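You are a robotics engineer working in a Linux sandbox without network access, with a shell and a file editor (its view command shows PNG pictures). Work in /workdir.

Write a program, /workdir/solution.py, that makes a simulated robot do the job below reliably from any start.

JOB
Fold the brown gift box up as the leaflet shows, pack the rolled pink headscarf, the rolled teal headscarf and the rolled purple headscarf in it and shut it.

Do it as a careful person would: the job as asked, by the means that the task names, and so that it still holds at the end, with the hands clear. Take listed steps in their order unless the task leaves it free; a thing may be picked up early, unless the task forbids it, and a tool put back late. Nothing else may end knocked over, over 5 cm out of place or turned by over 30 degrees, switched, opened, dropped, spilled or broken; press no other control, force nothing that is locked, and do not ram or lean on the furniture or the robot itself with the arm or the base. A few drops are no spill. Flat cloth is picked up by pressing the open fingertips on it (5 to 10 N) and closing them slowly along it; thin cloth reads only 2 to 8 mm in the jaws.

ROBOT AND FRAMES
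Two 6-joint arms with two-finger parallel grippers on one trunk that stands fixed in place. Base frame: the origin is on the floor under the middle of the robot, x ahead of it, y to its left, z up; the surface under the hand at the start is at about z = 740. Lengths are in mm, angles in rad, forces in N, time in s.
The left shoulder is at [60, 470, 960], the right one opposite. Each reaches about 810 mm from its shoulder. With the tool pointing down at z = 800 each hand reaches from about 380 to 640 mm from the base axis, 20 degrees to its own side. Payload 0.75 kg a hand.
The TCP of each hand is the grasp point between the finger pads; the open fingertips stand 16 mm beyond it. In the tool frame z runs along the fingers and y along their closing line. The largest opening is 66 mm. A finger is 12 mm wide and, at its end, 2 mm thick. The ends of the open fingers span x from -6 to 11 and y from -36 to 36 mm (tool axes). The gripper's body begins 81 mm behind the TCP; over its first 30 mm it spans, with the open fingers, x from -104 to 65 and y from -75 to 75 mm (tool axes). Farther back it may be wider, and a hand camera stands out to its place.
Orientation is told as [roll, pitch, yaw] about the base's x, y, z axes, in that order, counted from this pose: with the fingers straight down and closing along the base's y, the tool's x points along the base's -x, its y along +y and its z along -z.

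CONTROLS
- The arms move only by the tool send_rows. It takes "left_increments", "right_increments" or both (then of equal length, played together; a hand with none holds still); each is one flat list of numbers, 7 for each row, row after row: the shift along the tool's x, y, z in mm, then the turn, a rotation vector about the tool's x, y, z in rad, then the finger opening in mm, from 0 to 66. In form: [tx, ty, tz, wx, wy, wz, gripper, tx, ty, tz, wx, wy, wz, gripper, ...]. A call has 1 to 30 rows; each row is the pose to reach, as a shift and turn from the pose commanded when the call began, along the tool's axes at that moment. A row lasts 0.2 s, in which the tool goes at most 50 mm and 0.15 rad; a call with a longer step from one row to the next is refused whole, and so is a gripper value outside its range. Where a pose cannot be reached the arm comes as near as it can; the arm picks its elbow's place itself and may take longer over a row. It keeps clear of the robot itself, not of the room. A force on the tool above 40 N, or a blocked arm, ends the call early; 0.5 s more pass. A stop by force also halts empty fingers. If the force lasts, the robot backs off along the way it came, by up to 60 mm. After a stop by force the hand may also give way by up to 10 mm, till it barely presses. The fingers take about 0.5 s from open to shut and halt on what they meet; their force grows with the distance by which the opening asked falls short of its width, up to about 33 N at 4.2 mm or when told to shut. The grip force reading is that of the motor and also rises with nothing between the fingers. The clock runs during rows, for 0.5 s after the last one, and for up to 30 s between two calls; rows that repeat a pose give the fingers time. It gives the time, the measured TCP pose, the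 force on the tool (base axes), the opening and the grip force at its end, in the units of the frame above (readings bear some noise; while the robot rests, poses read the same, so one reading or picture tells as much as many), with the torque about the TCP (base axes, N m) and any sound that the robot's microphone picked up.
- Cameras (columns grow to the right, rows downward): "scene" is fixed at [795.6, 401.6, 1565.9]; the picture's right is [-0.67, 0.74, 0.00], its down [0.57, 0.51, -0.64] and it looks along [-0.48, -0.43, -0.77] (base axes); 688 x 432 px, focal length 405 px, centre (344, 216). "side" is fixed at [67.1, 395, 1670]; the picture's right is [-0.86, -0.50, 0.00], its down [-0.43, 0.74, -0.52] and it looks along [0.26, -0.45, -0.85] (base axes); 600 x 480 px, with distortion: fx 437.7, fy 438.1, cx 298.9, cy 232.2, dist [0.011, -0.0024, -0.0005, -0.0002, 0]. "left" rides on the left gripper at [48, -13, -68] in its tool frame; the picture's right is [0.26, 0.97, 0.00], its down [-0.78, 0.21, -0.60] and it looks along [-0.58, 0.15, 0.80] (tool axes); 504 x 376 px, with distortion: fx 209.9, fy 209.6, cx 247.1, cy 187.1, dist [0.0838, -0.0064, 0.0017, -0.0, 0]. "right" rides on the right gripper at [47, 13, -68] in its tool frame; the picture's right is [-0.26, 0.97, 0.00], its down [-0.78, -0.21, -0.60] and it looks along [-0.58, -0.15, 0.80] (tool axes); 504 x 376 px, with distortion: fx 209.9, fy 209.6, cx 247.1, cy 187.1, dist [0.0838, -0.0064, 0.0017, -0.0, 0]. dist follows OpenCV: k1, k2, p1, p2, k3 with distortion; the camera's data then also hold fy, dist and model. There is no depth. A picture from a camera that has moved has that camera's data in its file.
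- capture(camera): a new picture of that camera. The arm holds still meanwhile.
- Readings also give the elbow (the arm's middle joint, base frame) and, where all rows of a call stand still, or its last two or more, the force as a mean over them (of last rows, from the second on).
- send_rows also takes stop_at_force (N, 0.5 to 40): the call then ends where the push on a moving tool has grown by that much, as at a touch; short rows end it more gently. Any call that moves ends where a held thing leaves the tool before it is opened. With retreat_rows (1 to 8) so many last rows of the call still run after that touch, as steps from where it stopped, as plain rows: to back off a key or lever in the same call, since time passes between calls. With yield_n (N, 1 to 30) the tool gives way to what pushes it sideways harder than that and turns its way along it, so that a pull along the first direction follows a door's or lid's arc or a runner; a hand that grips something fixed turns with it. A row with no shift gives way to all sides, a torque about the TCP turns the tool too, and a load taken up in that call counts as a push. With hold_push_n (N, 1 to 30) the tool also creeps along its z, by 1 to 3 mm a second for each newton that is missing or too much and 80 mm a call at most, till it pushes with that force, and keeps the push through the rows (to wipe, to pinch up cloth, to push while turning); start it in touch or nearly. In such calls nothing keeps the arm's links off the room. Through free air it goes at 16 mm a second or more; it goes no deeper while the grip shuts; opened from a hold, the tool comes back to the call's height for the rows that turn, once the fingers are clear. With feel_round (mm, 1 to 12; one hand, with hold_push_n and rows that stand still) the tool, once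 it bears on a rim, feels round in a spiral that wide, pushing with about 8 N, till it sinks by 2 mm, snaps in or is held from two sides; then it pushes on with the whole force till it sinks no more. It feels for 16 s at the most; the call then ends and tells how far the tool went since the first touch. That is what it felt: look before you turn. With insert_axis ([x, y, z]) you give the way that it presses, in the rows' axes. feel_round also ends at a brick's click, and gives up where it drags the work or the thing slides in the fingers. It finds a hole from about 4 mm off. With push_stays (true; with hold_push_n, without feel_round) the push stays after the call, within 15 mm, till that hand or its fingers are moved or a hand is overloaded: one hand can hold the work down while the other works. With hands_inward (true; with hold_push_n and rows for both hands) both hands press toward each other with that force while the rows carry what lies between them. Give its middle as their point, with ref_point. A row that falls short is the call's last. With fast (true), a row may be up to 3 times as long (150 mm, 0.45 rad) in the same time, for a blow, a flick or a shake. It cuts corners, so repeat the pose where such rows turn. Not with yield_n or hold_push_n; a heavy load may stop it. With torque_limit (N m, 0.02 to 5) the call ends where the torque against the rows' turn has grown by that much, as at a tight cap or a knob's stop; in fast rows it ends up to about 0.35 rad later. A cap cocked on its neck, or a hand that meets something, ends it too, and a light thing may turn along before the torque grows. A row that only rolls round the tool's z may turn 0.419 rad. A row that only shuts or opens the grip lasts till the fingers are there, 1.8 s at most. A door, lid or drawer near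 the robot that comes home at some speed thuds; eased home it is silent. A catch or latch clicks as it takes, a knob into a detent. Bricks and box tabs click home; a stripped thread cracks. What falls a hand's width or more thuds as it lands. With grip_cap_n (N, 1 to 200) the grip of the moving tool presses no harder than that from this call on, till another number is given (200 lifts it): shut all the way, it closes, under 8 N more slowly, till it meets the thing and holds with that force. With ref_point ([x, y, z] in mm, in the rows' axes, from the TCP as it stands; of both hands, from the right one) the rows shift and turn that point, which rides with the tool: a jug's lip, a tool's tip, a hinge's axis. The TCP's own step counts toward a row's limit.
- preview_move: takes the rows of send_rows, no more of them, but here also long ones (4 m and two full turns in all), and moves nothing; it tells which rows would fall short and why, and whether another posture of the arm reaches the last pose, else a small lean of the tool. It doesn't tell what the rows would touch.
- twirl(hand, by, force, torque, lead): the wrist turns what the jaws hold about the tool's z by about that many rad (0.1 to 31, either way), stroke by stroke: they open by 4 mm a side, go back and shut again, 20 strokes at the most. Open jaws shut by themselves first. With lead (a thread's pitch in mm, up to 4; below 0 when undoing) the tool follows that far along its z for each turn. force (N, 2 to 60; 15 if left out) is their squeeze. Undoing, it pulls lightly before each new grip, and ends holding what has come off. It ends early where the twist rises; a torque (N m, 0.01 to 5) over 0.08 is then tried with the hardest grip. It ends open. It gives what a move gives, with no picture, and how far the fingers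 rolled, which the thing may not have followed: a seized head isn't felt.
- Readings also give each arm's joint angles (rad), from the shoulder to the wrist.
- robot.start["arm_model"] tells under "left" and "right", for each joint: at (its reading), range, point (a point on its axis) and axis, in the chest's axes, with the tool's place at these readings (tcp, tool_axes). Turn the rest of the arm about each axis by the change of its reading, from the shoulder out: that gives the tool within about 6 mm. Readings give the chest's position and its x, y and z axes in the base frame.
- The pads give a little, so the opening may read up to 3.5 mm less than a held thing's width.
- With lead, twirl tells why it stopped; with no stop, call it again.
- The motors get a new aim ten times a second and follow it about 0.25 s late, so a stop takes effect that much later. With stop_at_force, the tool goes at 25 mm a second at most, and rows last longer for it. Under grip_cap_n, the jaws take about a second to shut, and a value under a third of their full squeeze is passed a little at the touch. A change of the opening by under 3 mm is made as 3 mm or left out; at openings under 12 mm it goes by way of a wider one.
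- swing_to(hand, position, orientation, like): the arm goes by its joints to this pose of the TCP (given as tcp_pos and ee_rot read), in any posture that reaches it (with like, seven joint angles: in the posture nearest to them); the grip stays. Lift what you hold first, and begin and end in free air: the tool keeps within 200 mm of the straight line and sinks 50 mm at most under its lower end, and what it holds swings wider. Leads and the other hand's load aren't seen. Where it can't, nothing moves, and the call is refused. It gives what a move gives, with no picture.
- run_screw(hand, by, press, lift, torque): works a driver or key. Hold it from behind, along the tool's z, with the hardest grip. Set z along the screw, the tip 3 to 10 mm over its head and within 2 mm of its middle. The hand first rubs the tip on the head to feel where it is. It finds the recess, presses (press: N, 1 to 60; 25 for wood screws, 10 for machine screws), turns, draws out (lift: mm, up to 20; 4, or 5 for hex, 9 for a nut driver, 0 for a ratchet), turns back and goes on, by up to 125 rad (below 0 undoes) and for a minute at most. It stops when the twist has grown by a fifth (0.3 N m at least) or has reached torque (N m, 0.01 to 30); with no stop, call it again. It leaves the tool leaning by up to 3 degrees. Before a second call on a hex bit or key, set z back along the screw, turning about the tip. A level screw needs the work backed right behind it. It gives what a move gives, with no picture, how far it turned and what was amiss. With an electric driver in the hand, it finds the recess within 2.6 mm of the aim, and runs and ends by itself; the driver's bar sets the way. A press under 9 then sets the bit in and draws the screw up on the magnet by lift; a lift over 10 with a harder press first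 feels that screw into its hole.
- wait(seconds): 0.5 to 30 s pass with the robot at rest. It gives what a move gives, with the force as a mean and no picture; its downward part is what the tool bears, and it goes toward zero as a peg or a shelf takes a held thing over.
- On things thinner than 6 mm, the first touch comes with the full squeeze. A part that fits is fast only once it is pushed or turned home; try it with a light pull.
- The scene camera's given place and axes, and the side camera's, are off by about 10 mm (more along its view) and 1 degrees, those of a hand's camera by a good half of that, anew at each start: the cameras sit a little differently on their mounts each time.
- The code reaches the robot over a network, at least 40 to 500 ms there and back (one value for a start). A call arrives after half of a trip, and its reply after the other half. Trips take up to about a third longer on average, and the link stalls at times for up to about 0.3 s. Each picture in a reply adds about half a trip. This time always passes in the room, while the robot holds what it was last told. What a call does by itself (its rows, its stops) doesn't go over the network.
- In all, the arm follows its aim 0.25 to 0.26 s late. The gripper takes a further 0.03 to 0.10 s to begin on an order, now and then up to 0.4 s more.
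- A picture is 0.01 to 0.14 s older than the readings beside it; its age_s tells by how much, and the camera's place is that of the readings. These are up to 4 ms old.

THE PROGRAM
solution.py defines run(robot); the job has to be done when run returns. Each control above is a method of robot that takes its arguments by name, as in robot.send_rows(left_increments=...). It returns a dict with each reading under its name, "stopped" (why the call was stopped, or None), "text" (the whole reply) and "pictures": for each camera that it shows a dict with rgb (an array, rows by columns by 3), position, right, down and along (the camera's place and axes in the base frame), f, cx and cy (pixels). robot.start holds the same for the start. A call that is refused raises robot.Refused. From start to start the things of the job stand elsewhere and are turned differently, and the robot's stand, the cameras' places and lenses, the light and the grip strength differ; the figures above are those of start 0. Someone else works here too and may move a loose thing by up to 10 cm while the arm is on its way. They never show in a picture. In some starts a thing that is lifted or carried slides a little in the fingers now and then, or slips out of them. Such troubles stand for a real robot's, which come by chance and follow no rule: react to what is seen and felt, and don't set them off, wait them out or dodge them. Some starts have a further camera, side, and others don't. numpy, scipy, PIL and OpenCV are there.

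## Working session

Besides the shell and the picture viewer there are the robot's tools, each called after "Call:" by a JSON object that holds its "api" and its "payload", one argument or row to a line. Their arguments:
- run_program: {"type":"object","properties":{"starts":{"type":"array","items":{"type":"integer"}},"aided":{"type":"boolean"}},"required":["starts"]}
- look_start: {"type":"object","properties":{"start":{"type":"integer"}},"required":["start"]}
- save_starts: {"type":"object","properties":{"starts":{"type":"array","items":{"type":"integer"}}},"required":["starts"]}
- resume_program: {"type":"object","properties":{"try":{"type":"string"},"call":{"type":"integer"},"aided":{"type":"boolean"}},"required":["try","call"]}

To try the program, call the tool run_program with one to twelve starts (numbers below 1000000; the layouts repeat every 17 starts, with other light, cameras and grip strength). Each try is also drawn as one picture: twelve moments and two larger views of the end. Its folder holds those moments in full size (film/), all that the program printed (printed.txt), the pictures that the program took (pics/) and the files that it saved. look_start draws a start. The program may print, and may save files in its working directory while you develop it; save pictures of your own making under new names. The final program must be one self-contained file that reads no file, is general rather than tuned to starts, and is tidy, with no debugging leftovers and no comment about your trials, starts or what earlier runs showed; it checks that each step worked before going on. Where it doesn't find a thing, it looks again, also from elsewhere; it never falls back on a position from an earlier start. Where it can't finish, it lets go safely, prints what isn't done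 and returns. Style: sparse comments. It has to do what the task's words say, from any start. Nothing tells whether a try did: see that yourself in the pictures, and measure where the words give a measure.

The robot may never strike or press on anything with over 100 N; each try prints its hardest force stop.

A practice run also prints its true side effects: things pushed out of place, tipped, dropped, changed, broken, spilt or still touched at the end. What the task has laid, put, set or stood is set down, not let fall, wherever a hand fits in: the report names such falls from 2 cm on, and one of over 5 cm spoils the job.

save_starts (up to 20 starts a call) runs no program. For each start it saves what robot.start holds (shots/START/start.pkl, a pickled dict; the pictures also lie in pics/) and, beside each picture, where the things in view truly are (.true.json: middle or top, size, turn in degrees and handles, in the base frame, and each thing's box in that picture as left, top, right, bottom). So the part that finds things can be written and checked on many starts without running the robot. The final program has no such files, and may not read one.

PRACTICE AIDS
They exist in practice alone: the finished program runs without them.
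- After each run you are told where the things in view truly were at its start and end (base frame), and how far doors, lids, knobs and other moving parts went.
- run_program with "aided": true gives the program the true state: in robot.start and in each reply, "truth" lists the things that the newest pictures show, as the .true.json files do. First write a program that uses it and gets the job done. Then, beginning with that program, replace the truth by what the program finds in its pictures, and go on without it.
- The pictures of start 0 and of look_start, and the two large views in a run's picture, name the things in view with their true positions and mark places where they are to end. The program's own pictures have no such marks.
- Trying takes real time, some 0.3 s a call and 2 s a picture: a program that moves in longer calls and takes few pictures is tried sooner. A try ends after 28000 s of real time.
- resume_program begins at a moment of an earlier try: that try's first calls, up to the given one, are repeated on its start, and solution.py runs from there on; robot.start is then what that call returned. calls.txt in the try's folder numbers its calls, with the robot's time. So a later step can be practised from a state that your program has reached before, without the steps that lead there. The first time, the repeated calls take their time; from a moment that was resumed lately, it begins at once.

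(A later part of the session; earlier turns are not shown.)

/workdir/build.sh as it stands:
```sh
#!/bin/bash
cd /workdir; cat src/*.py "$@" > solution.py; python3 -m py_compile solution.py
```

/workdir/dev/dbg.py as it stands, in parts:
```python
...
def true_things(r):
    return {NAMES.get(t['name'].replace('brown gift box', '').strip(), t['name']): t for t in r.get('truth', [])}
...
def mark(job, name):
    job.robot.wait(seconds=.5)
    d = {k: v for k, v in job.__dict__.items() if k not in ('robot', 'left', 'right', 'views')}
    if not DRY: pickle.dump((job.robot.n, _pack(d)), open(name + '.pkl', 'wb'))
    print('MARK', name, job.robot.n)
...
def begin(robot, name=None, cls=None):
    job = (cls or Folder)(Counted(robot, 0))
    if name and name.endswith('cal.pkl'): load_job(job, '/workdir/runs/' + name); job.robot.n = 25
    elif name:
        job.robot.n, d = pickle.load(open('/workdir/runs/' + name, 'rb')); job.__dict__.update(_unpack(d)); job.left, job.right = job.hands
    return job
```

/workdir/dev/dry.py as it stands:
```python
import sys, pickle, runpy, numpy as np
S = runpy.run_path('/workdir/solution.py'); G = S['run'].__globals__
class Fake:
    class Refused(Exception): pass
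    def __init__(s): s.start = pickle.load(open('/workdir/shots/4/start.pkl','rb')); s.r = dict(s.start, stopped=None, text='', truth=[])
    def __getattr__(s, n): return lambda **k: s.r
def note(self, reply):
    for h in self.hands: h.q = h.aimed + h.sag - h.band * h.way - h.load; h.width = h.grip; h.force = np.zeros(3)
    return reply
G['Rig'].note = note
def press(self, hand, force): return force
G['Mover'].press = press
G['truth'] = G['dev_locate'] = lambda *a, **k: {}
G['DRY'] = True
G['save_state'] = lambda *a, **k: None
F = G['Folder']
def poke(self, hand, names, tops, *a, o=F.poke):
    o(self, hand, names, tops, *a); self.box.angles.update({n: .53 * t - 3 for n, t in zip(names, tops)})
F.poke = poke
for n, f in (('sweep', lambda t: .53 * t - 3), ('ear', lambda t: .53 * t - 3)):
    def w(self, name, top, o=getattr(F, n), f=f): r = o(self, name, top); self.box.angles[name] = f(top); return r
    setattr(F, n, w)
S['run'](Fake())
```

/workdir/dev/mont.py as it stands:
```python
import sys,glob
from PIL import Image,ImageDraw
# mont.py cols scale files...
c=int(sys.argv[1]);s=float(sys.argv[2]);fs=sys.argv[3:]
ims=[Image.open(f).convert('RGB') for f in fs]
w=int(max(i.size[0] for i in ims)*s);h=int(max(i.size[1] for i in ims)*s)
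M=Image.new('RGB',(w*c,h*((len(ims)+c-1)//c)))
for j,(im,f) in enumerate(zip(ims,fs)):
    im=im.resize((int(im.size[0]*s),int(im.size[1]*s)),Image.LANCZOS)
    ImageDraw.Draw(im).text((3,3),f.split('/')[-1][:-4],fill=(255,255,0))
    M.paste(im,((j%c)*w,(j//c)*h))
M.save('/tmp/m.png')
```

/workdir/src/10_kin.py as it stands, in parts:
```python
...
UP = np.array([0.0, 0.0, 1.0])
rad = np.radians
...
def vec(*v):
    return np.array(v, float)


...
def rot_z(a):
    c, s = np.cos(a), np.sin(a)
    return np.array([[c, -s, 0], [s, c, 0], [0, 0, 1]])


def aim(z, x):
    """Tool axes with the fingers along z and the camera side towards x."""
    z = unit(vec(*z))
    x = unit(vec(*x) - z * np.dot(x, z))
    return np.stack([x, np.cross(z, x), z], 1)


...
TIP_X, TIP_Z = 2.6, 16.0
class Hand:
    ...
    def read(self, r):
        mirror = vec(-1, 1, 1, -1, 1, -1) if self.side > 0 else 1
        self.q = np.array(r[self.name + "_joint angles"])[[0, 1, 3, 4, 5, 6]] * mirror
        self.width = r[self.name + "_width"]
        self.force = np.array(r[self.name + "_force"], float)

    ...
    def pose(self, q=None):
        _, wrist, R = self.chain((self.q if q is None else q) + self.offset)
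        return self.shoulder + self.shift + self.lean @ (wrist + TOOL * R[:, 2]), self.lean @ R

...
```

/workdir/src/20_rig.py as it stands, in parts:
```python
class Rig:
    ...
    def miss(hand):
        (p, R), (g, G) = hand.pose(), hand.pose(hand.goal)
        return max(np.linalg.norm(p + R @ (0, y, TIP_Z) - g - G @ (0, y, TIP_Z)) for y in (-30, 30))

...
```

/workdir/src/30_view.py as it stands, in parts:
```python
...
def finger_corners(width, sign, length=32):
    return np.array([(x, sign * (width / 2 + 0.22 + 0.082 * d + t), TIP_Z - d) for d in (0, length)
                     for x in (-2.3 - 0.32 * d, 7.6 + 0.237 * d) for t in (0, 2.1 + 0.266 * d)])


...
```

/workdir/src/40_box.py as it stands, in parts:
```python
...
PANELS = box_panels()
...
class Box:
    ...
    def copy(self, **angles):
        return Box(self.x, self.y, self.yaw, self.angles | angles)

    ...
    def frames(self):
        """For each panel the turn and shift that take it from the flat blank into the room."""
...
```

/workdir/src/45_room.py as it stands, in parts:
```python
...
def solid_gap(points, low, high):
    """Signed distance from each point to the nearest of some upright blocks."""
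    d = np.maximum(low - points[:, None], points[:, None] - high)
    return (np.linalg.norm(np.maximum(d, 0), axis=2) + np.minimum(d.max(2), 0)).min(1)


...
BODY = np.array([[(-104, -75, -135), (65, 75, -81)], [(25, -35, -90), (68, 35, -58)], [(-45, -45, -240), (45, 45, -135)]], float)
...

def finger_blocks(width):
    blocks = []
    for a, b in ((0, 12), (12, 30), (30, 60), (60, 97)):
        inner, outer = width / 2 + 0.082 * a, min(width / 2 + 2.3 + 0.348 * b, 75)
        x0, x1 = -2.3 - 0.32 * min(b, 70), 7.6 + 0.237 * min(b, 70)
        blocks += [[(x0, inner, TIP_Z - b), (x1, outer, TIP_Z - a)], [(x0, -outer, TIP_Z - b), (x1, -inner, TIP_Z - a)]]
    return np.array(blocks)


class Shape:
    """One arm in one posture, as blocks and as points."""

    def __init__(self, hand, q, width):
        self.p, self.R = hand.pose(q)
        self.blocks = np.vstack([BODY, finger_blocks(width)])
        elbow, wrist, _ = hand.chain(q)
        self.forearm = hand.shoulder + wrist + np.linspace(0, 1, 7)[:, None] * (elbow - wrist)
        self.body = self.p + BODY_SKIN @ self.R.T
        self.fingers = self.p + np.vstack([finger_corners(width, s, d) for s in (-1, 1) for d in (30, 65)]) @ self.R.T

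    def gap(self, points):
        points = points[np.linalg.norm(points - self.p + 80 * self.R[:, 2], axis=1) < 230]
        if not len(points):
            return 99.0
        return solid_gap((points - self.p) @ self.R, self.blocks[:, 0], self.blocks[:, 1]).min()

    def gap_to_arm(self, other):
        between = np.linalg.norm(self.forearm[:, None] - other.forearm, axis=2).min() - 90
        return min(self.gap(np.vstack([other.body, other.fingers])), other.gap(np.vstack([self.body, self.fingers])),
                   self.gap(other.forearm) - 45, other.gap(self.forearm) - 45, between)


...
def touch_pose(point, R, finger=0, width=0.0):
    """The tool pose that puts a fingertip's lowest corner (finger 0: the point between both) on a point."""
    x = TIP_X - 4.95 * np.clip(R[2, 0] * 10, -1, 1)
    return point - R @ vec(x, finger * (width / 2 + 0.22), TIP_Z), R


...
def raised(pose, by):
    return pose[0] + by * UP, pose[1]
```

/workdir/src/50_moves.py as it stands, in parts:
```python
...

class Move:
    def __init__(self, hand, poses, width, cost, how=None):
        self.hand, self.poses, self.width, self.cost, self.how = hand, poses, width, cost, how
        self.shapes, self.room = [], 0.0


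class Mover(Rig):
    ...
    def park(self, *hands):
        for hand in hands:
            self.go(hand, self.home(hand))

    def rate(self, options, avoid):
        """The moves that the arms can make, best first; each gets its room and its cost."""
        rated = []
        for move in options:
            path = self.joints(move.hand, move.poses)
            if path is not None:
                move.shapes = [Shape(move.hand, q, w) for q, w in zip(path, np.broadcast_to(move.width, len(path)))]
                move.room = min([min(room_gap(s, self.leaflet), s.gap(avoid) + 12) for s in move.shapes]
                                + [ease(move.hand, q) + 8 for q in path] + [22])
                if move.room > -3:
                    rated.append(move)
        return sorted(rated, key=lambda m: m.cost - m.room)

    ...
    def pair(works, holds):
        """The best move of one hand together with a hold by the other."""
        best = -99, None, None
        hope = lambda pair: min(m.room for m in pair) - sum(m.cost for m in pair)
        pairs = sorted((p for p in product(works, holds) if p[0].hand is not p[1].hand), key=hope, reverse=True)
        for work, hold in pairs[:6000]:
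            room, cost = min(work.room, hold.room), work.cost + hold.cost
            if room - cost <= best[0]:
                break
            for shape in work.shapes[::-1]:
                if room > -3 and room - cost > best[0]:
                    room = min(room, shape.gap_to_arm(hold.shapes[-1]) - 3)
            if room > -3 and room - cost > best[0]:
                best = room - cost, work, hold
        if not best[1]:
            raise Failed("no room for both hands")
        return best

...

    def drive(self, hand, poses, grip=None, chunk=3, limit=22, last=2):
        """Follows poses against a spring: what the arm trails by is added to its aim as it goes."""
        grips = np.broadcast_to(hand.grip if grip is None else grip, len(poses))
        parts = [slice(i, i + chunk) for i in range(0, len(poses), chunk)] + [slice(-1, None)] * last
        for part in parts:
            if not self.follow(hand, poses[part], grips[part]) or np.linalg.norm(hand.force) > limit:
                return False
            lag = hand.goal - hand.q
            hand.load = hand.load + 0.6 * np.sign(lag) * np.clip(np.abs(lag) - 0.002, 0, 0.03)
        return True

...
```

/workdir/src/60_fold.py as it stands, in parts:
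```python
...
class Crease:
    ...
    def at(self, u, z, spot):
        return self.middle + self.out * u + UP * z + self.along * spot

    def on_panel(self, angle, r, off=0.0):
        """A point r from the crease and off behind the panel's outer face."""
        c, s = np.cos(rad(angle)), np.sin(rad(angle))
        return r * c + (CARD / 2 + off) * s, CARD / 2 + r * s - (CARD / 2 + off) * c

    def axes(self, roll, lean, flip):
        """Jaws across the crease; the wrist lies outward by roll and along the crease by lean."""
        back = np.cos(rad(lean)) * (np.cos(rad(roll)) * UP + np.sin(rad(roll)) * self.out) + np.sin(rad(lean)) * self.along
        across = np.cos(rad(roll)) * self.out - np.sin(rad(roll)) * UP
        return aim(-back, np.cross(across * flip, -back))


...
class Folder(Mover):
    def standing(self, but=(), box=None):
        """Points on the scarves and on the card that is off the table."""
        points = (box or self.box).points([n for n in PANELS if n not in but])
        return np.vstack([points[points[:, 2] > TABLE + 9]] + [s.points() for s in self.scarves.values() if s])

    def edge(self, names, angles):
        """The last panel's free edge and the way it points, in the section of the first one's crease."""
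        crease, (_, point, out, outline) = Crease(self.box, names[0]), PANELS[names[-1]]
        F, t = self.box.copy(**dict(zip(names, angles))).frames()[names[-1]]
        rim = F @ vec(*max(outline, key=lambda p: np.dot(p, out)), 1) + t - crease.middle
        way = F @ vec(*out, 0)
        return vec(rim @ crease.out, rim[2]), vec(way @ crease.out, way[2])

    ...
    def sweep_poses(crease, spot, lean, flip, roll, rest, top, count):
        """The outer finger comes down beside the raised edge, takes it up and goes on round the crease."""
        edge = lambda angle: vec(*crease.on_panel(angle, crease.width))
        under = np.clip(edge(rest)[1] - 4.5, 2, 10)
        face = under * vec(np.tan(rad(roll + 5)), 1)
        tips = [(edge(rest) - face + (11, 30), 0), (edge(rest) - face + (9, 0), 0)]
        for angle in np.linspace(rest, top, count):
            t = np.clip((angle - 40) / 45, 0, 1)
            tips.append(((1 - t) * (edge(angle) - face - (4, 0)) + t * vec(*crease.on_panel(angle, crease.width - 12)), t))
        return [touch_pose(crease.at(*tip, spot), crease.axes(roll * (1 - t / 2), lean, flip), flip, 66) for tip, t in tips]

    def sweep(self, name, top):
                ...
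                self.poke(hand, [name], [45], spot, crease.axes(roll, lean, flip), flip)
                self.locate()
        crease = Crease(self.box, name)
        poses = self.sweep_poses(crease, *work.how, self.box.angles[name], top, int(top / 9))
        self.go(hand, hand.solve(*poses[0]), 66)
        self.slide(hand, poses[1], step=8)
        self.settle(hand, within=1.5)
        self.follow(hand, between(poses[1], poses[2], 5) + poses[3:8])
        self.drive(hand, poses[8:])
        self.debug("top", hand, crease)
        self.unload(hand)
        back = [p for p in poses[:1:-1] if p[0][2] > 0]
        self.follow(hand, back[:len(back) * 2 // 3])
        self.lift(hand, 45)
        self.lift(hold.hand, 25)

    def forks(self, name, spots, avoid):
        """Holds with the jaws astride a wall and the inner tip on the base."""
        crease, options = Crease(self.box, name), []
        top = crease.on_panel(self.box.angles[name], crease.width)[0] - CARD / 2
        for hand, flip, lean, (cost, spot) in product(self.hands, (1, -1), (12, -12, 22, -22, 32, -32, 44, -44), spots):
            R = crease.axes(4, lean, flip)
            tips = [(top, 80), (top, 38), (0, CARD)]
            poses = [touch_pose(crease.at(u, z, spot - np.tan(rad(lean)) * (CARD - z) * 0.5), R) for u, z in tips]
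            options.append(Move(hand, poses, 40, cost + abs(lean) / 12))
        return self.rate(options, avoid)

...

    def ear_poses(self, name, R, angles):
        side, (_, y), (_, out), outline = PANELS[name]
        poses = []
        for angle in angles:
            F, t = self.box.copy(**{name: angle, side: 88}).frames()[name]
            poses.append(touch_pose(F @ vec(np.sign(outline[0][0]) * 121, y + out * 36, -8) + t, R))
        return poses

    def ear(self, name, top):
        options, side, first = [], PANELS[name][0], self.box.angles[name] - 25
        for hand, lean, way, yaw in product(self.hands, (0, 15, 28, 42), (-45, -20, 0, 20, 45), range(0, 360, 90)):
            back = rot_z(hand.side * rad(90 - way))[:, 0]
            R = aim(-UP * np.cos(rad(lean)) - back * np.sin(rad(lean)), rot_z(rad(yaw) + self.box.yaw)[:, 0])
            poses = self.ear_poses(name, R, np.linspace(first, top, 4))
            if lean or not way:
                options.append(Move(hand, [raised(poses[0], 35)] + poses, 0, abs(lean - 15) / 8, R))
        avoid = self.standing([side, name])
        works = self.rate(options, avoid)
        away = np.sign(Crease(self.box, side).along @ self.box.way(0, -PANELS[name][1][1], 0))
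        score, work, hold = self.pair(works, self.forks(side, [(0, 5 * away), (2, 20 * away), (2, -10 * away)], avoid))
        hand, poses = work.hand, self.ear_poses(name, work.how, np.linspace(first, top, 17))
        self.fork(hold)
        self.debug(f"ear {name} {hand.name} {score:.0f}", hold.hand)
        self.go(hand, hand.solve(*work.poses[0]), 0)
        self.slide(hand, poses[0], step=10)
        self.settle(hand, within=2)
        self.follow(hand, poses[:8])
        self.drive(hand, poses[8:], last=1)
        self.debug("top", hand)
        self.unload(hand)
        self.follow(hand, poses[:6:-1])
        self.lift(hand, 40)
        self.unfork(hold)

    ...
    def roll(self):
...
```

```bash
cd /workdir
python3 - <<'E'
s=open('src/60_fold.py').read()
s=s.replace("""        self.drive(hand, poses[8:])
        self.debug("top", hand, crease)""","""        self.drive(hand, poses[8:], last=3, limit=30)
        self.debug("top", hand, crease)""")
s=s.replace("t * vec(*crease.on_panel(angle, crease.width - 12))","t * vec(*crease.on_panel(angle, crease.width - 10))")
s=s.replace("R = crease.axes(4, lean, flip)","R = crease.axes(3, lean, flip)")
s=s.replace("{name: angle, side: 88}","{name: angle, side: 87}")
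open('src/60_fold.py','w').write(s)
E
cat > dev/exp.py <<'E'
def run(robot):
    job = begin(robot, '023_start4/sides.pkl')
    for name in ('side+', 'side-'):
        job.locate(); job.sweep(name, 160)
    job.locate(); mark(job, 'sides')
    for name in ('front ear-', 'front ear+', 'back ear-', 'back ear+'):
        job.locate(); job.ear(name, 154 if 'front' in name else 165)
    job.locate(); mark(job, 'ears')
    job.roll()
    job.park(job.right, job.left); job.locate(); job.debug('end'); mark(job, 'rolled')
E
./build.sh dev/dbg.py dev/exp.py && python3 dev/dry.py | grep -v "^above\|^against\|^poked\|^top\|^[0-9]"
```

```text
sweep side+ left [-41. -28.  -1.  13.] 15 w36.0 F[0. 0. 0.] None None  {}
sweep side- right [-41. -38.   1.   7.] 7 w36.0 F[0. 0. 0.] None None  {}
MARK sides 184
ear front ear- right 12 w7.0 F[0. 0. 0.] None None  {}
ear front ear+ right 16 w7.0 F[0. 0. 0.] None None  {}
ear back ear- left 16 w7.0 F[0. 0. 0.] None None  {}
ear back ear+ left 16 w7.0 F[0. 0. 0.] None None  {}
MARK ears 254
roll [ 0  0 -1] 8 tips [54.8 72.2 55.2 71.9] w0.0 F[0. 0. 0.] None None  {}
squeezed  tips [-6.4 14.6  0.1 14.6] w6.0 F[0. 0. 0.] None None  {}
end None None  {}
MARK rolled 302
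```

Call:
{"api": "resume_program", "payload": {
  "try": "023_start4",
  "call": 143,
  "aided": true
}}

```text
start 4: the program ran to its end; ended at 471 s after 230 calls; force stops 2, the hardest at 42 N; side effects: none; picture: runs/026_start4/film.png
truly, at the start (base frame, mm): brown gift box middle [401.0, -42.0, 741.0], turned 0.0 degrees; rolled pink headscarf middle [529.0, 325.0, 752.0], turned 117.0 degrees; brown gift box inside top [401.0, -40.0, 743.0], turned 0.0 degrees; rolled teal headscarf middle [333.0, -296.0, 752.0], turned -114.0 degrees; rolled purple headscarf middle [509.0, -291.0, 752.0], turned -111.0 degrees; brown gift box left back ear middle [280.0, 53.0, 741.0], turned to 0.0 degrees (shut 90.0, open 0.0); brown gift box left lid wing middle [290.0, 147.0, 741.0], turned to 0.0 degrees (shut 90.0, open 0.0); brown gift box inner wall middle [401.0, -192.0, 741.0], turned to -0.0 degrees (shut 90.0, open 0.0); brown gift box wall top middle [401.0, -165.0, 741.0], turned to -0.0 degrees (shut 90.0, open 0.0); brown gift box left side middle [280.0, -42.0, 741.0], turned to 0.0 degrees (shut 90.0, open 0.0); brown gift box front wall middle [401.0, -137.0, 741.0], turned to -0.0 degrees (shut 90.0, open 0.0); brown gift box back wall middle [401.0, 54.0, 741.0], turned to -0.0 degrees (shut 90.0, open 0.0); brown gift box left front ear middle [281.0, -139.0, 741.0], turned to -0.0 degrees (shut 90.0, open 0.0); brown gift box lid middle [400.0, 145.0, 741.0], turned to -0.0 degrees (shut 90.0, open 0.0); brown gift box lid flap middle [400.0, 231.0, 741.0], turned to 0.0 degrees (shut 90.0, open 0.0); brown gift box right front ear middle [522.0, -139.0, 741.0], turned to -0.0 degrees (shut 90.0, open 0.0)
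truly, at the end (base frame, mm): brown gift box middle [375.0, -30.0, 742.0], turned -11.0 degrees; rolled pink headscarf middle [529.0, 325.0, 752.0], turned 117.0 degrees; brown gift box inside top [375.0, -28.0, 743.0], turned -11.0 degrees; rolled teal headscarf middle [335.0, -291.0, 752.0], turned -111.0 degrees; rolled purple headscarf middle [509.0, -291.0, 752.0], turned -111.0 degrees; brown gift box lid flap middle [426.0, 238.0, 742.0], turned to 0.0 degrees (shut 90.0, open 0.0); brown gift box left lid wing middle [303.0, 177.0, 742.0], turned to 0.2 degrees (shut 90.0, open 0.0); brown gift box wall top middle [357.0, -121.0, 786.0], turned to 77.8 degrees (shut 90.0, open 0.0); brown gift box inner wall middle [361.0, -100.0, 803.0], turned to 1.6 degrees (shut 90.0, open 0.0); brown gift box lid middle [410.0, 153.0, 742.0], turned to -0.0 degrees (shut 90.0, open 0.0); brown gift box front wall middle [359.0, -112.0, 763.0], turned to 60.7 degrees (shut 90.0, open 0.0); brown gift box left back ear middle [298.0, 81.0, 767.0], turned to 17.4 degrees (shut 90.0, open 0.0); brown gift box left front ear middle [288.0, -78.0, 773.0], turned to 98.7 degrees (shut 90.0, open 0.0); brown gift box right front ear middle [441.0, -107.0, 775.0], turned to 98.8 degrees (shut 90.0, open 0.0); brown gift box right lid wing middle [519.0, 135.0, 742.0], turned to 0.1 degrees (shut 90.0, open 0.0); brown gift box back wall middle [393.0, 64.0, 742.0], turned to 0.0 degrees (shut 90.0, open 0.0)
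truly, parts that move: brown gift box left back ear turns from 90 (shut) to 0 (open) degrees: 0 at the start, -74.1 to 17.6 on the way, 17.4 at the end; brown gift box left lid wing turns from 90 (shut) to 0 (open) degrees: 0 at the start, 0 to 0.2 on the way, 0.2 at the end; brown gift box inner wall turns from 90 (shut) to 0 (open) degrees: -0 at the start, -0.8 to 10.5 on the way, 1.6 at the end; brown gift box wall top turns from 90 (shut) to 0 (open) degrees: -0 at the start, -0.8 to 138.7 on the way, 77.8 at the end; brown gift box left side turns from 90 (shut) to 0 (open) degrees: 0 at the start, 0 to 159.7 on the way, 71.8 at the end; brown gift box front wall turns from 90 (shut) to 0 (open) degrees: -0 at the start, -5.6 to 109.6 on the way, 60.7 at the end; brown gift box back wall turns from 90 (shut) to 0 (open) degrees: -0 at the start, -0.1 to 1.5 on the way, 0 at the end; brown gift box left front ear turns from 90 (shut) to 0 (open) degrees: -0 at the start, -74.2 to 171.7 on the way, 98.7 at the end
ear-': 9.4, 'back': 1.5, 'front': -5.6, 'top': 2.5, 'inner': 1.7}
ear back ear+ left 16 w7.0 F[-1.4 -2.4 17.3] [376.0, -30.0, 741.0] -10.0  {'side+': 78.8, 'back ear-': 17.5, 'front': 0.5, 'back': 0.0, 'side-': 90.3, 'top': 1.1}
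top w0.0 F[-3.7  3.3  1.4] [377.0, -30.0, 741.0] -10.0  {'back ear+': 158.1}
MARK ears 304
poked tips [14.8 74.5 79.3 57.9] w66.1 F[-1.1 -5.3 -0.7] [374.0, -29.0, 741.0] -11.0  {'inner': 9.4, 'top': 10.6, 'front': 27.1, 'back ear+': 83.5, 'front ear-': 67.8, 'side-': 80.8}
poked tips [13.7 72.9 78.2 56.4] w66.1 F[ 0.1 -1.8 -4.1] [374.0, -30.0, 741.0] -11.0  {'inner': 6.6, 'top': 7.8, 'front': 31.1, 'side-': 78.2}
roll [  0 -12  -1] 4 tips [68.8 62.8 69.1 62.5] w0.0 F[-3.6 -3.1 -2. ] [374.0, -30.0, 741.0] -11.0  {'inner': 7.8, 'top': 9.1, 'front': 37.0, 'side-': 75.2}
14 tips [41.4 84.6 41.7 84.3] w0.0 F[-1.1 -2.1 -3.1] [374.0, -30.0, 741.0] -11.0  {'front': 57.4, 'front ear+': 79.4, 'side-': 73.4, 'front ear-': 77.5, 'side+': 76.6}
18 tips [12.8 87.8 44.9 60.5] w41.7 F[-2.  -3.2  1.6] [374.0, -30.0, 741.0] -11.0  {'inner': 6.3, 'top': 7.1, 'front': 77.9, 'front ear+': 86.1, 'front ear-': 85.5}
22 tips [-5.  78.6 38.4 42.5] w56.0 F[-3.2 -4.5  2.2] [374.0, -30.0, 741.0] -11.0  {'inner': 5.3, 'front': 91.2, 'front ear+': 93.5, 'front ear-': 92.8}
26 tips [-18.6  65.8  18.7  34.6] w48.2 F[-4.3 -7.8  5.3] [374.0, -30.0, 741.0] -11.0  {'top': 13.7, 'inner': 8.9, 'front': 101.8, 'front ear+': 147.9, 'front ear-': 136.7, 'side-': 70.0, 'side+': 73.7}
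30 tips [-33.9  53.2   9.2  40.6] w44.5 F[-5.3 -7.1  6.5] [374.0, -30.0, 741.0] -11.0  {'top': 55.4, 'inner': 10.5, 'front': 106.1, 'front ear+': 151.3, 'front ear-': 150.5, 'side-': 67.8, 'side+': 68.1}
34 tips [-35.6  38.9   2.6  38.6] w37.8 F[-1.3 -3.3  9.3] [374.0, -30.0, 741.0] -11.0  {'top': 89.9, 'front': 109.6, 'inner': 8.5, 'front ear+': 167.6, 'front ear-': 167.6, 'side-': 63.4, 'side+': 63.3}
38 tips [-33.1  29.6  -7.2  28.7] w25.5 F[3.1 3.4 8.6] [374.0, -30.0, 741.0] -11.0  {'top': 113.8, 'front ear+': 171.6, 'front ear-': 171.7, 'side+': 62.2, 'side-': 62.4}
42 tips [-20.9  31.1  -3.1  30.4] w17.4 F[ 2.3  2.5 12.8] [374.0, -30.0, 741.0] -11.0  {'top': 137.1, 'front': 97.3, 'inner': -0.2, 'front ear+': 168.7, 'front ear-': 169.7, 'side-': 67.0}
squeezed  tips [-19.5  31.4  -2.3  30.8] w16.8 F[ 1.1 -1.1 26.2] [374.0, -30.0, 741.0] -11.0  {'top': 138.7}
end [375.0, -30.0, 742.0] -11.0  {'top': 77.8, 'inner': 1.6, 'front': 60.7, 'front ear-': 98.7, 'front ear+': 98.8}
MARK rolled 373
```

```bash
cd /workdir && cut -c1-260 runs/026_start4/printed.txt | head -18; grep -n "stop" runs/026_start4/calls.txt | cut -c1-200
```

```text
sweep side+ left [-41. -28.  -1.  13.] 15 w36.1 F[ 1.8  1.7 20.7] [378.0, -30.0, 741.0] 5.0  {'front ear-': -0.8, 'side-': 77.1, 'back ear-': -0.8}
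top tips [-95.   28.2 -28.9  21.3] w66.1 F[ 4.3  3.4 13.7] [378.0, -30.0, 741.0] 5.0  {'side+': 146.1, 'back ear+': -25.7, 'front ear+': -25.7}
sweep side- right [-41. -15.  -1.  13.] 16 w35.8 F[-0.5  1.3 23.6] [379.0, -31.0, 741.0] 5.0  {'back ear+': -10.1, 'side+': 83.1, 'front ear+': -10.1}
top tips [-101.1   24.4  -35.    16.5] w66.1 F[-5.6  0.5  6.5] [379.0, -30.0, 741.0] 5.0  {'front ear-': -74.1, 'side-': 159.3, 'back ear-': -74.1}
MARK sides 201
ear front ear- right 15 w6.2 F[-0.5  1.7 19.7] [378.0, -31.0, 741.0] 5.0  {'side-': 88.1, 'back ear-': -36.7, 'front ear-': -36.6}
  TROUBLE ['stops so far: 1, the hardest at 42 N', 'stopped in row 1 (right hand): the force on the tool passed its limit at 42 N (the readings are from after the stop); the commanded pose is now the me']
top w0.0 F[ 1.5 -3.4  0.9] [375.0, 3.0, 742.0] 13.0  {'front ear-': 120.9, 'back ear-': -35.4}
  TROUBLE ['stops so far: 1, the hardest at 42 N', 'stopped in row 1 (left hand): the held thing left the tool; the commanded pose is now the measured one']
ear front ear+ right 16 w7.8 F[ 0.5 -2.  16.6] [378.0, 13.0, 741.0] 3.0  {'side+': 77.6, 'front ear-': 65.8, 'side-': 85.4}
top w0.0 F[-1.7 -1.5 -0.7] [378.0, 13.0, 741.0] 3.0  {'front ear+': 145.7}
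ear back ear- left 15 w7.0 F[-0.7 -3.1 23. ] [379.0, 12.0, 741.0] 3.0  {'front ear+': 76.8}
  TROUBLE ['stops so far: 2, the hardest at 42 N', 'stopped in row 1 (left hand): the force on the tool passed its limit at 42 N (the readings are from after the stop); the commanded pose is now the mea']
top w0.0 F[-10.7  12.7  28.8] [389.0, -13.0, 743.0] -5.0 1 {'side-': 94.3, 'back ear-': 9.4, 'back': 1.5, 'front': -5.6, 'top': 2.5, 'inner': 1.7}
ear back ear+ left 16 w7.0 F[-1.4 -2.4 17.3] [376.0, -30.0, 741.0] -10.0  {'side+': 78.8, 'back ear-': 17.5, 'front': 0.5, 'back': 0.0, 'side-': 90.3, 'top': 1.1}
top w0.0 F[-3.7  3.3  1.4] [377.0, -30.0, 741.0] -10.0  {'back ear+': 158.1}
MARK ears 304
poked tips [14.8 74.5 79.3 57.9] w66.1 F[-1.1 -5.3 -0.7] [374.0, -29.0, 741.0] -11.0  {'inner': 9.4, 'top': 10.6, 'front': 27.1, 'back ear+': 83.5, 'front ear-': 67.8, 'side-': 80.8}
```

```bash
cd /workdir/runs/026_start4 && sed -n '205,228p;262,285p' calls.txt | tr '\n' ';' | cut -c1-1500; ls pics/*.png | sed 's/pics.//' | awk -F_ '$1>205 && $1<330' | tr '\n' ' '
```

```text
205 273.1 s send_rows;206 275.6 s send_rows;207 276.6 s send_rows;208 277.6 s send_rows;209 278.5 s send_rows;210 279.5 s send_rows;211 279.6 s capture;212 286.0 s send_rows;213 287.4 s send_rows;214 288.2 s send_rows;215 289.1 s send_rows;216 291.3 s send_rows;217 292.5 s send_rows;218 293.6 s send_rows;219 294.8 s send_rows;220 295.6 s send_rows;221 295.6 s capture;222 296.2 s send_rows;223 297.0 s send_rows;224 298.3 s send_rows;225 299.3 s send_rows;226 301.1 s send_rows;227 301.1 s capture;228 301.2 s capture;262 344.2 s capture;263 349.3 s send_rows;264 350.7 s send_rows;265 351.4 s send_rows;266 352.2 s send_rows;267 353.1 s send_rows;268 355.3 s send_rows;269 356.5 s send_rows;270 356.5 s capture;271 359.4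 s send_rows;272 360.2 s send_rows;273 361.6 s send_rows;274 362.6 s send_rows;275 364.3 s send_rows;276 364.4 s capture;277 364.5 s capture;278 364.6 s capture;279 367.4 s send_rows;280 370.0 s send_rows;281 371.0 s send_rows;282 371.9 s send_rows;283 372.0 s capture;284 378.7 s send_rows;285 380.0 s send_rows;
206_left.png 211_left.png 225_right.png 232_scene.png 233_right.png 234_left.png 236_scene.png 237_right.png 238_left.png 245_left.png 256_right.png 262_scene.png 263_right.png 264_left.png 271_left.png 283_right.png 289_scene.png 290_right.png 291_left.png 298_right.png 307_left.png 313_scene.png 314_right.png 315_left.png 320_right.png 
```

```bash
cd /workdir/runs/026_start4/pics && python3 /workdir/dev/mont.py 2 1 211_left.png 225_right.png 298_right.png 307_left.png
```

```text
(no output)
```

View /tmp/m.png

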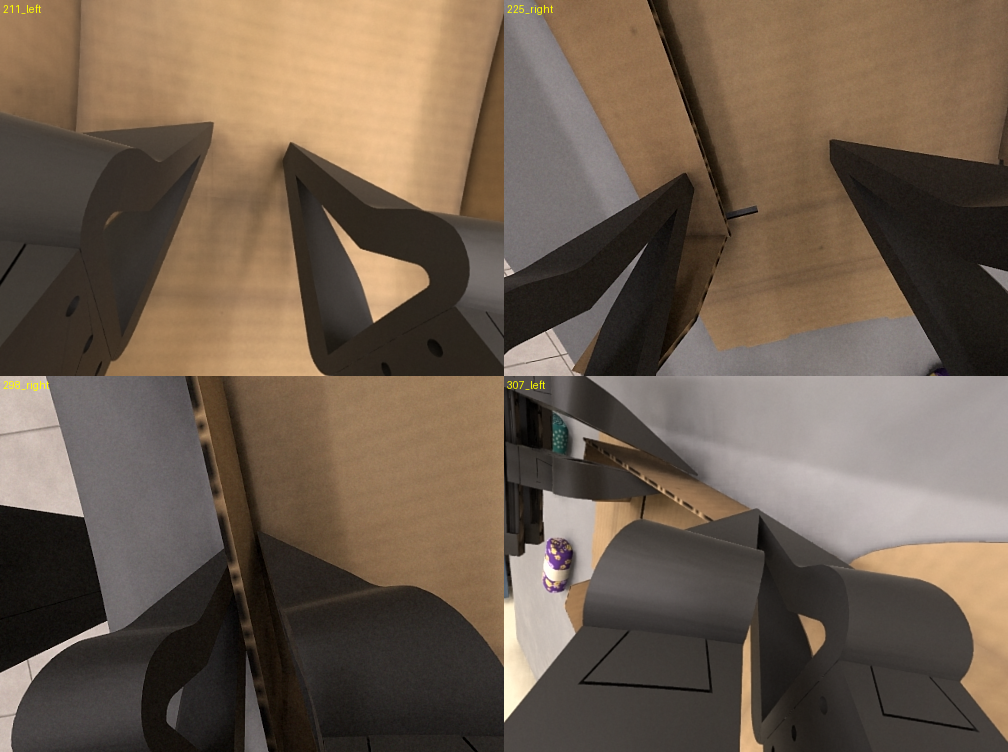

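```bash
cd /workdir
cat > dev/exp.py <<'E'
def run(robot):
    job = begin(robot, '026_start4/sides.pkl')
    def drive(hand, poses, **k):
        pass
    follow = job.follow
    def slow(hand, poses, *a, **k):
        if len(poses) != 8 or a or k: return follow(hand, poses, *a, **k)
        for p in poses:
            follow(hand, [p]); job.last = {}
            P, R = hand.pose(); tip = (P + R @ vec(TIP_X, 0, TIP_Z) - job.box.at(0, 0, 0)) @ job.box.R
            T = true_things(job.robot.capture(camera='right')) | true_things(job.robot.capture(camera='left')) | true_things(job.robot.capture(camera='scene'))
            print(tip, (P - p[0]) @ job.box.R, hand.force, [T.get(k, {}).get('now') for k in ('side-', 'front ear-', 'front', 'back')], R[:, 2], R[:, 0])
        raise SystemExit
    job.follow = slow
    job.locate(); job.ear('front ear-', 154)
E
./build.sh dev/dbg.py dev/exp.py
```

```text
(no output)
```

Call:
{"api": "resume_program", "payload": {
  "try": "026_start4",
  "call": 201,
  "aided": true
}}

```text
start 4: the program ran to its end; ended at 298 s after 46 calls; force stops 2, the hardest at 40 N; side effects: scarf box left side is still touched; scarf box left front ear is still touched; picture: runs/027_start4/film.png
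truly, at the start (base frame, mm): brown gift box middle [401.0, -42.0, 741.0], turned 0.0 degrees; rolled pink headscarf middle [529.0, 325.0, 752.0], turned 117.0 degrees; brown gift box inside top [401.0, -40.0, 743.0], turned 0.0 degrees; rolled teal headscarf middle [333.0, -296.0, 752.0], turned -114.0 degrees; rolled purple headscarf middle [509.0, -291.0, 752.0], turned -111.0 degrees; brown gift box left back ear middle [280.0, 53.0, 741.0], turned to 0.0 degrees (shut 90.0, open 0.0); brown gift box left lid wing middle [290.0, 147.0, 741.0], turned to 0.0 degrees (shut 90.0, open 0.0); brown gift box inner wall middle [401.0, -192.0, 741.0], turned to -0.0 degrees (shut 90.0, open 0.0); brown gift box wall top middle [401.0, -165.0, 741.0], turned to -0.0 degrees (shut 90.0, open 0.0); brown gift box left side middle [280.0, -42.0, 741.0], turned to 0.0 degrees (shut 90.0, open 0.0); brown gift box front wall middle [401.0, -137.0, 741.0], turned to -0.0 degrees (shut 90.0, open 0.0); brown gift box back wall middle [401.0, 54.0, 741.0], turned to -0.0 degrees (shut 90.0, open 0.0); brown gift box left front ear middle [281.0, -139.0, 741.0], turned to -0.0 degrees (shut 90.0, open 0.0); brown gift box lid middle [400.0, 145.0, 741.0], turned to -0.0 degrees (shut 90.0, open 0.0); brown gift box lid flap middle [400.0, 231.0, 741.0], turned to 0.0 degrees (shut 90.0, open 0.0); brown gift box right front ear middle [522.0, -139.0, 741.0], turned to -0.0 degrees (shut 90.0, open 0.0)
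truly, at the end (base frame, mm): brown gift box middle [382.0, -26.0, 745.0], turned 10.0 degrees; rolled pink headscarf middle [529.0, 325.0, 752.0], turned 117.0 degrees; brown gift box inside top [382.0, -24.0, 747.0], turned 10.0 degrees; rolled teal headscarf middle [333.0, -296.0, 752.0], turned -114.0 degrees; rolled purple headscarf middle [509.0, -291.0, 752.0], turned -111.0 degrees; brown gift box left front ear middle [305.0, -139.0, 764.0], turned to -3.8 degrees (shut 90.0, open 0.0); brown gift box left side middle [290.0, -43.0, 769.0], turned to 96.7 degrees (shut 90.0, open 0.0); brown gift box left back ear middle [260.0, 43.0, 775.0], turned to -32.7 degrees (shut 90.0, open 0.0); brown gift box front wall middle [399.0, -120.0, 741.0], turned to 2.8 degrees (shut 90.0, open 0.0); brown gift box back wall middle [366.0, 68.0, 749.0], turned to -1.5 degrees (shut 90.0, open 0.0); brown gift box wall top middle [404.0, -147.0, 742.0], turned to 1.1 degrees (shut 90.0, open 0.0); brown gift box inner wall middle [409.0, -173.0, 742.0], turned to -0.0 degrees (shut 90.0, open 0.0); brown gift box left lid wing middle [241.0, 141.0, 751.0], turned to 0.1 degrees (shut 90.0, open 0.0); brown gift box lid middle [350.0, 158.0, 751.0], turned to -0.4 degrees (shut 90.0, open 0.0); brown gift box right side middle [480.0, -9.0, 769.0], turned to 82.9 degrees (shut 90.0, open 0.0); brown gift box right back ear middle [468.0, 85.0, 773.0], turned to -10.1 degrees (shut 90.0, open 0.0)
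truly, parts that move: brown gift box left back ear turns from 90 (shut) to 0 (open) degrees: 0 at the start, -74.1 to 0 on the way, -32.7 at the end; brown gift box left lid wing turns from 90 (shut) to 0 (open) degrees: 0 at the start, 0 to 0.1 on the way, 0.1 at the end; brown gift box inner wall turns from 90 (shut) to 0 (open) degrees: -0 at the start, -0 to -0 on the way, -0 at the end; brown gift box wall top turns from 90 (shut) to 0 (open) degrees: -0 at the start, -0 to 1.1 on the way, 1.1 at the end; brown gift box left side turns from 90 (shut) to 0 (open) degrees: 0 at the start, 0 to 159.7 on the way, 96.7 at the end; brown gift box front wall turns from 90 (shut) to 0 (open) degrees: -0 at the start, -0 to 3.2 on the way, 2.8 at the end; brown gift box back wall turns from 90 (shut) to 0 (open) degrees: -0 at the start, -1.5 to 0.1 on the way, -1.5 at the end; brown gift box left front ear turns from 90 (shut) to 0 (open) degrees: -0 at the start, -74.2 to -0 on the way, -3.8 at the end
ear front ear- right 15 w6.2 F[-1.8  1.  18.9] [378.0, -31.0, 741.0] 5.0  {'side-': 88.5, 'back ear-': -36.7, 'front ear-': -36.6}
  TROUBLE ['stops so far: 1, the hardest at 40 N', 'stopped in row 1 (right hand): the force on the tool passed its limit at 40 N (the readings are from after the stop); the commanded pose is now the me']
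[-130.6  -71.1   36.9] [ 1.1  5.4 12.5] [-9.1 -8.4 28.7] [83.1, -43.0, 0.0, 0.0] [ 0.   0.7 -0.7] [-1.  -0.1 -0.1]
[-131.2  -71.5   36.9] [-2.5 13.1 12.1] [-5.6  2.1 24.1] [83.0, -42.9, 0.0, 0.0] [-0.   0.7 -0.7] [-1.  -0.1 -0.1]
[-130.   -74.8   36.8] [-6.  17.1 11.8] [-6.2  8.4 21.6] [83.6, -42.9, 0.6, -0.7] [-0.   0.7 -0.7] [-1.  -0.1 -0.1]
[-128.8  -78.    37. ] [-10.9  19.9  11.7] [-8.9 12.  24.6] [84.1, -41.2, 1.3, -0.9] [-0.   0.7 -0.7] [-1.  -0.1 -0.1]
[-113.6  -89.7   34.4] [-3.7 12.6  8.8] [-8.   4.6 23.5] [77.5, -4.5, 2.0, -1.4] [-0.   0.7 -0.7] [-1.  -0.1 -0.1]
[-104.1  -90.6   35.7] [-2.7 14.   9.7] [-8.6  7.2 26.9] [89.0, -3.9, 3.2, -1.5] [-0.   0.7 -0.7] [-1.  -0.1 -0.1]
[-98.1 -89.5  36.7] [-5.4 15.4 10.3] [-12.4   5.7  32.3] [96.4, -4.1, 3.1, -1.5] [-0.   0.7 -0.7] [-1.  -0.1 -0.1]
  TROUBLE ['stops so far: 2, the hardest at 40 N', 'stopped in row 1 (right hand): the force on the tool passed its limit at 40 N (the readings are from after the stop); the commanded pose is now the me']
[-93.7 -88.9  37.1] [-9.4 14.3 10.1] [-0.2 -0.7  4.1] [96.7, -3.8, 2.8, -1.5] [-0.   0.7 -0.7] [-1.  -0.1 -0.1]
```

```bash
cd /workdir
python3 - <<'E'
s=open('src/45_room.py').read()
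a=s.index("def finger_blocks("); b=s.index("class Shape:")
s=s[:a]+'''def finger_gap(points, width):
    """Signed distance from points in the tool frame to the tapering fingers."""
    x, y, d = points[:, 0], np.abs(points[:, 1]) - width / 2, TIP_Z - points[:, 2]
    along = np.clip(d, 0, 97)
    wide = np.minimum(along, 70)
    out = np.stack([0.95 * np.maximum(-2.3 - 0.32 * wide - x, x - 7.6 - 0.237 * wide), np.maximum(-d, d - 97),
                    np.maximum(0.22 + 0.082 * along - y, 0.95 * (y - np.minimum(2.3 + 0.348 * along, 75 - width / 2)))], 1)
    return np.linalg.norm(np.maximum(out, 0), axis=1) + np.minimum(out.max(1), 0)


'''+s[b:]
s=s.replace("        self.blocks = np.vstack([BODY, finger_blocks(width)])\n","        self.width = width\n")
s=s.replace("""        return solid_gap((points - self.p) @ self.R, self.blocks[:, 0], self.blocks[:, 1]).min()""","""        points = (points - self.p) @ self.R
        return min(solid_gap(points, BODY[:, 0], BODY[:, 1]).min(), finger_gap(points, self.width).min())""")
s=s.replace('"""One arm in one posture, as blocks and as points."""','"""One arm in one posture."""')
s+='''

SHUT_EDGES = np.vstack([finger_corners(0, s, d)[4:] for s in (-1, 1) for d in range(0, 70, 2)])


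def backed(pose, box, name):
    """Backs shut fingers off a panel's outer face until they just touch it; also tells how far."""
    (p, R), (F, t) = pose, box.frames()[name]
    points = (p + SHUT_EDGES @ R.T - t) @ F
    corners = np.array(PANELS[name][3])
    over = np.all((points[:, :2] > corners.min(0)) & (points[:, :2] < corners.max(0)), axis=1)
    depth = points[over, 2].max(initial=0)
    return (p - depth * F[:, 2], R), depth
'''
open('src/45_room.py','w').write(s)

s=open('src/50_moves.py').read()
s=s.replace("return sorted(rated, key=lambda m: m.cost - m.room)","return sorted(rated, key=lambda m: m.cost - worth(m.room))")
s=s.replace("hope = lambda pair: min(m.room for m in pair) - sum(m.cost for m in pair)","hope = lambda pair: worth(min(m.room for m in pair)) - sum(m.cost for m in pair)")
s=s.replace("if room - cost <= best[0]:","if worth(room) - cost <= best[0]:")
s=s.replace("if room > -3 and room - cost > best[0]:","if room > -3 and worth(room) - cost > best[0]:")
s=s.replace("best = room - cost, work, hold","best = worth(room) - cost, work, hold")
s=s.replace("class Move:","def worth(room):\n    return min(room, 9 + 0.25 * room)\n\n\nclass Move:")
s=s.replace("""    def drive(self, hand, poses, grip=None, chunk=3, limit=22, last=2):""","""    def drive(self, hand, poses, grip=None, chunk=3, limit=22, last=6):""")
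s=s.replace("""            lag = hand.goal - hand.q
            hand.load""","""            if part.stop is None and self.miss(hand) < 2:
                break
            lag = hand.goal - hand.q
            hand.load""")
open('src/50_moves.py','w').write(s)

s=open('src/60_fold.py').read()
a=s.index("    def ear_poses("); b=s.index("        avoid = self.standing([side, name])")
s=s[:a]+'''    def ear_poses(self, name, R, angles):
        side, (_, y), (_, out), outline = PANELS[name]
        touches = []
        for angle in angles:
            box = self.box.copy(**{name: angle, side: 87})
            F, t = box.frames()[name]
            touches.append(backed(touch_pose(F @ vec(np.sign(outline[0][0]) * 126, y + out * 34, 0) + t, R), box, name))
        return zip(*touches)

    def ear(self, name, top):
        options, side, first = [], PANELS[name][0], self.box.angles[name] - 22
        for hand, lean, way, yaw in product(self.hands, (0, 15, 28, 42), (-45, -20, 0, 20, 45), range(0, 360, 90)):
            if lean or not way:
                back = rot_z(hand.side * rad(90 - way))[:, 0]
                R = aim(-UP * np.cos(rad(lean)) - back * np.sin(rad(lean)), rot_z(rad(yaw) + self.box.yaw)[:, 0])
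                poses, depths = self.ear_poses(name, R, np.linspace(first, top, 4))
                options.append(Move(hand, [raised(poses[0], 30), *poses], 0, max(depths) / 4 + lean / 20, R))
'''+s[b:]
s=s.replace("hand, poses = work.hand, self.ear_poses(name, work.how, np.linspace(first, top, 17))","hand, (poses, _) = work.hand, self.ear_poses(name, work.how, np.linspace(first, top, 17))")
s=s.replace("""        self.drive(hand, poses[8:], last=1)
        self.debug("top", hand)""","""        self.drive(hand, poses[8:], last=1, limit=14)
        self.debug(f"top {work.how[:, 2]} {work.cost:.1f}", hand)""")
s=s.replace("self.drive(hand, poses[8:], last=3, limit=30)","self.drive(hand, poses[8:], limit=28)")
open('src/60_fold.py','w').write(s)
E
cat > dev/exp.py <<'E'
def run(robot):
    job = begin(robot, '023_start4/sides.pkl')
    for name in ('side+', 'side-'):
        job.locate(); job.sweep(name, 157)
    job.locate(); mark(job, 'sides')
    for name in ('front ear-', 'front ear+', 'back ear-', 'back ear+'):
        job.locate(); job.ear(name, 152 if 'front' in name else 163)
    job.locate(); job.debug('', cams=('scene', 'left', 'right')); mark(job, 'ears')
    job.roll()
    job.park(job.right, job.left); job.locate(); job.debug('end'); mark(job, 'rolled')
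E
./build.sh dev/dbg.py dev/exp.py && time python3 dev/dry.py | grep -v "^above\|^against\|^poked\|^[0-9]"
```

```text
sweep side+ left [-41. -28.  -1.  20.] 8 w36.0 F[0. 0. 0.] None None  {}
top tips [-99.8  29.3 -34.4  17.7] w66.0 F[0. 0. 0.] None None  {}
sweep side- right [-41. -15.  -1.   7.] 5 w36.0 F[0. 0. 0.] None None  {}
top tips [-100.7   21.8  -34.4   17.7] w66.0 F[0. 0. 0.] None None  {}
MARK sides 179
ear front ear- right 4 w7.0 F[0. 0. 0.] None None  {}
top [-0.   0.7 -0.7] 7.0 w0.0 F[0. 0. 0.] None None  {}
ear front ear+ right 5 w7.0 F[0. 0. 0.] None None  {}
top [-0.2  0.4 -0.9] 4.5 w0.0 F[0. 0. 0.] None None  {}
ear back ear- left 4 w7.0 F[0. 0. 0.] None None  {}
top [-0.2 -0.4 -0.9] 6.6 w0.0 F[0. 0. 0.] None None  {}
ear back ear+ left 6 w7.0 F[0. 0. 0.] None None  {}
top [-0.2 -0.6 -0.7] 5.4 w0.0 F[0. 0. 0.] None None  {}
 None None  {}
MARK ears 253
roll [ 0  0 -1] 10 tips [54.8 72.2 55.2 71.9] w0.0 F[0. 0. 0.] None None  {}
squeezed  tips [-6.4 14.6  0.1 14.6] w6.0 F[0. 0. 0.] None None  {}
end None None  {}
MARK rolled 301
real	0m4.469s
user	0m4.419s
sys	0m0.137s
```

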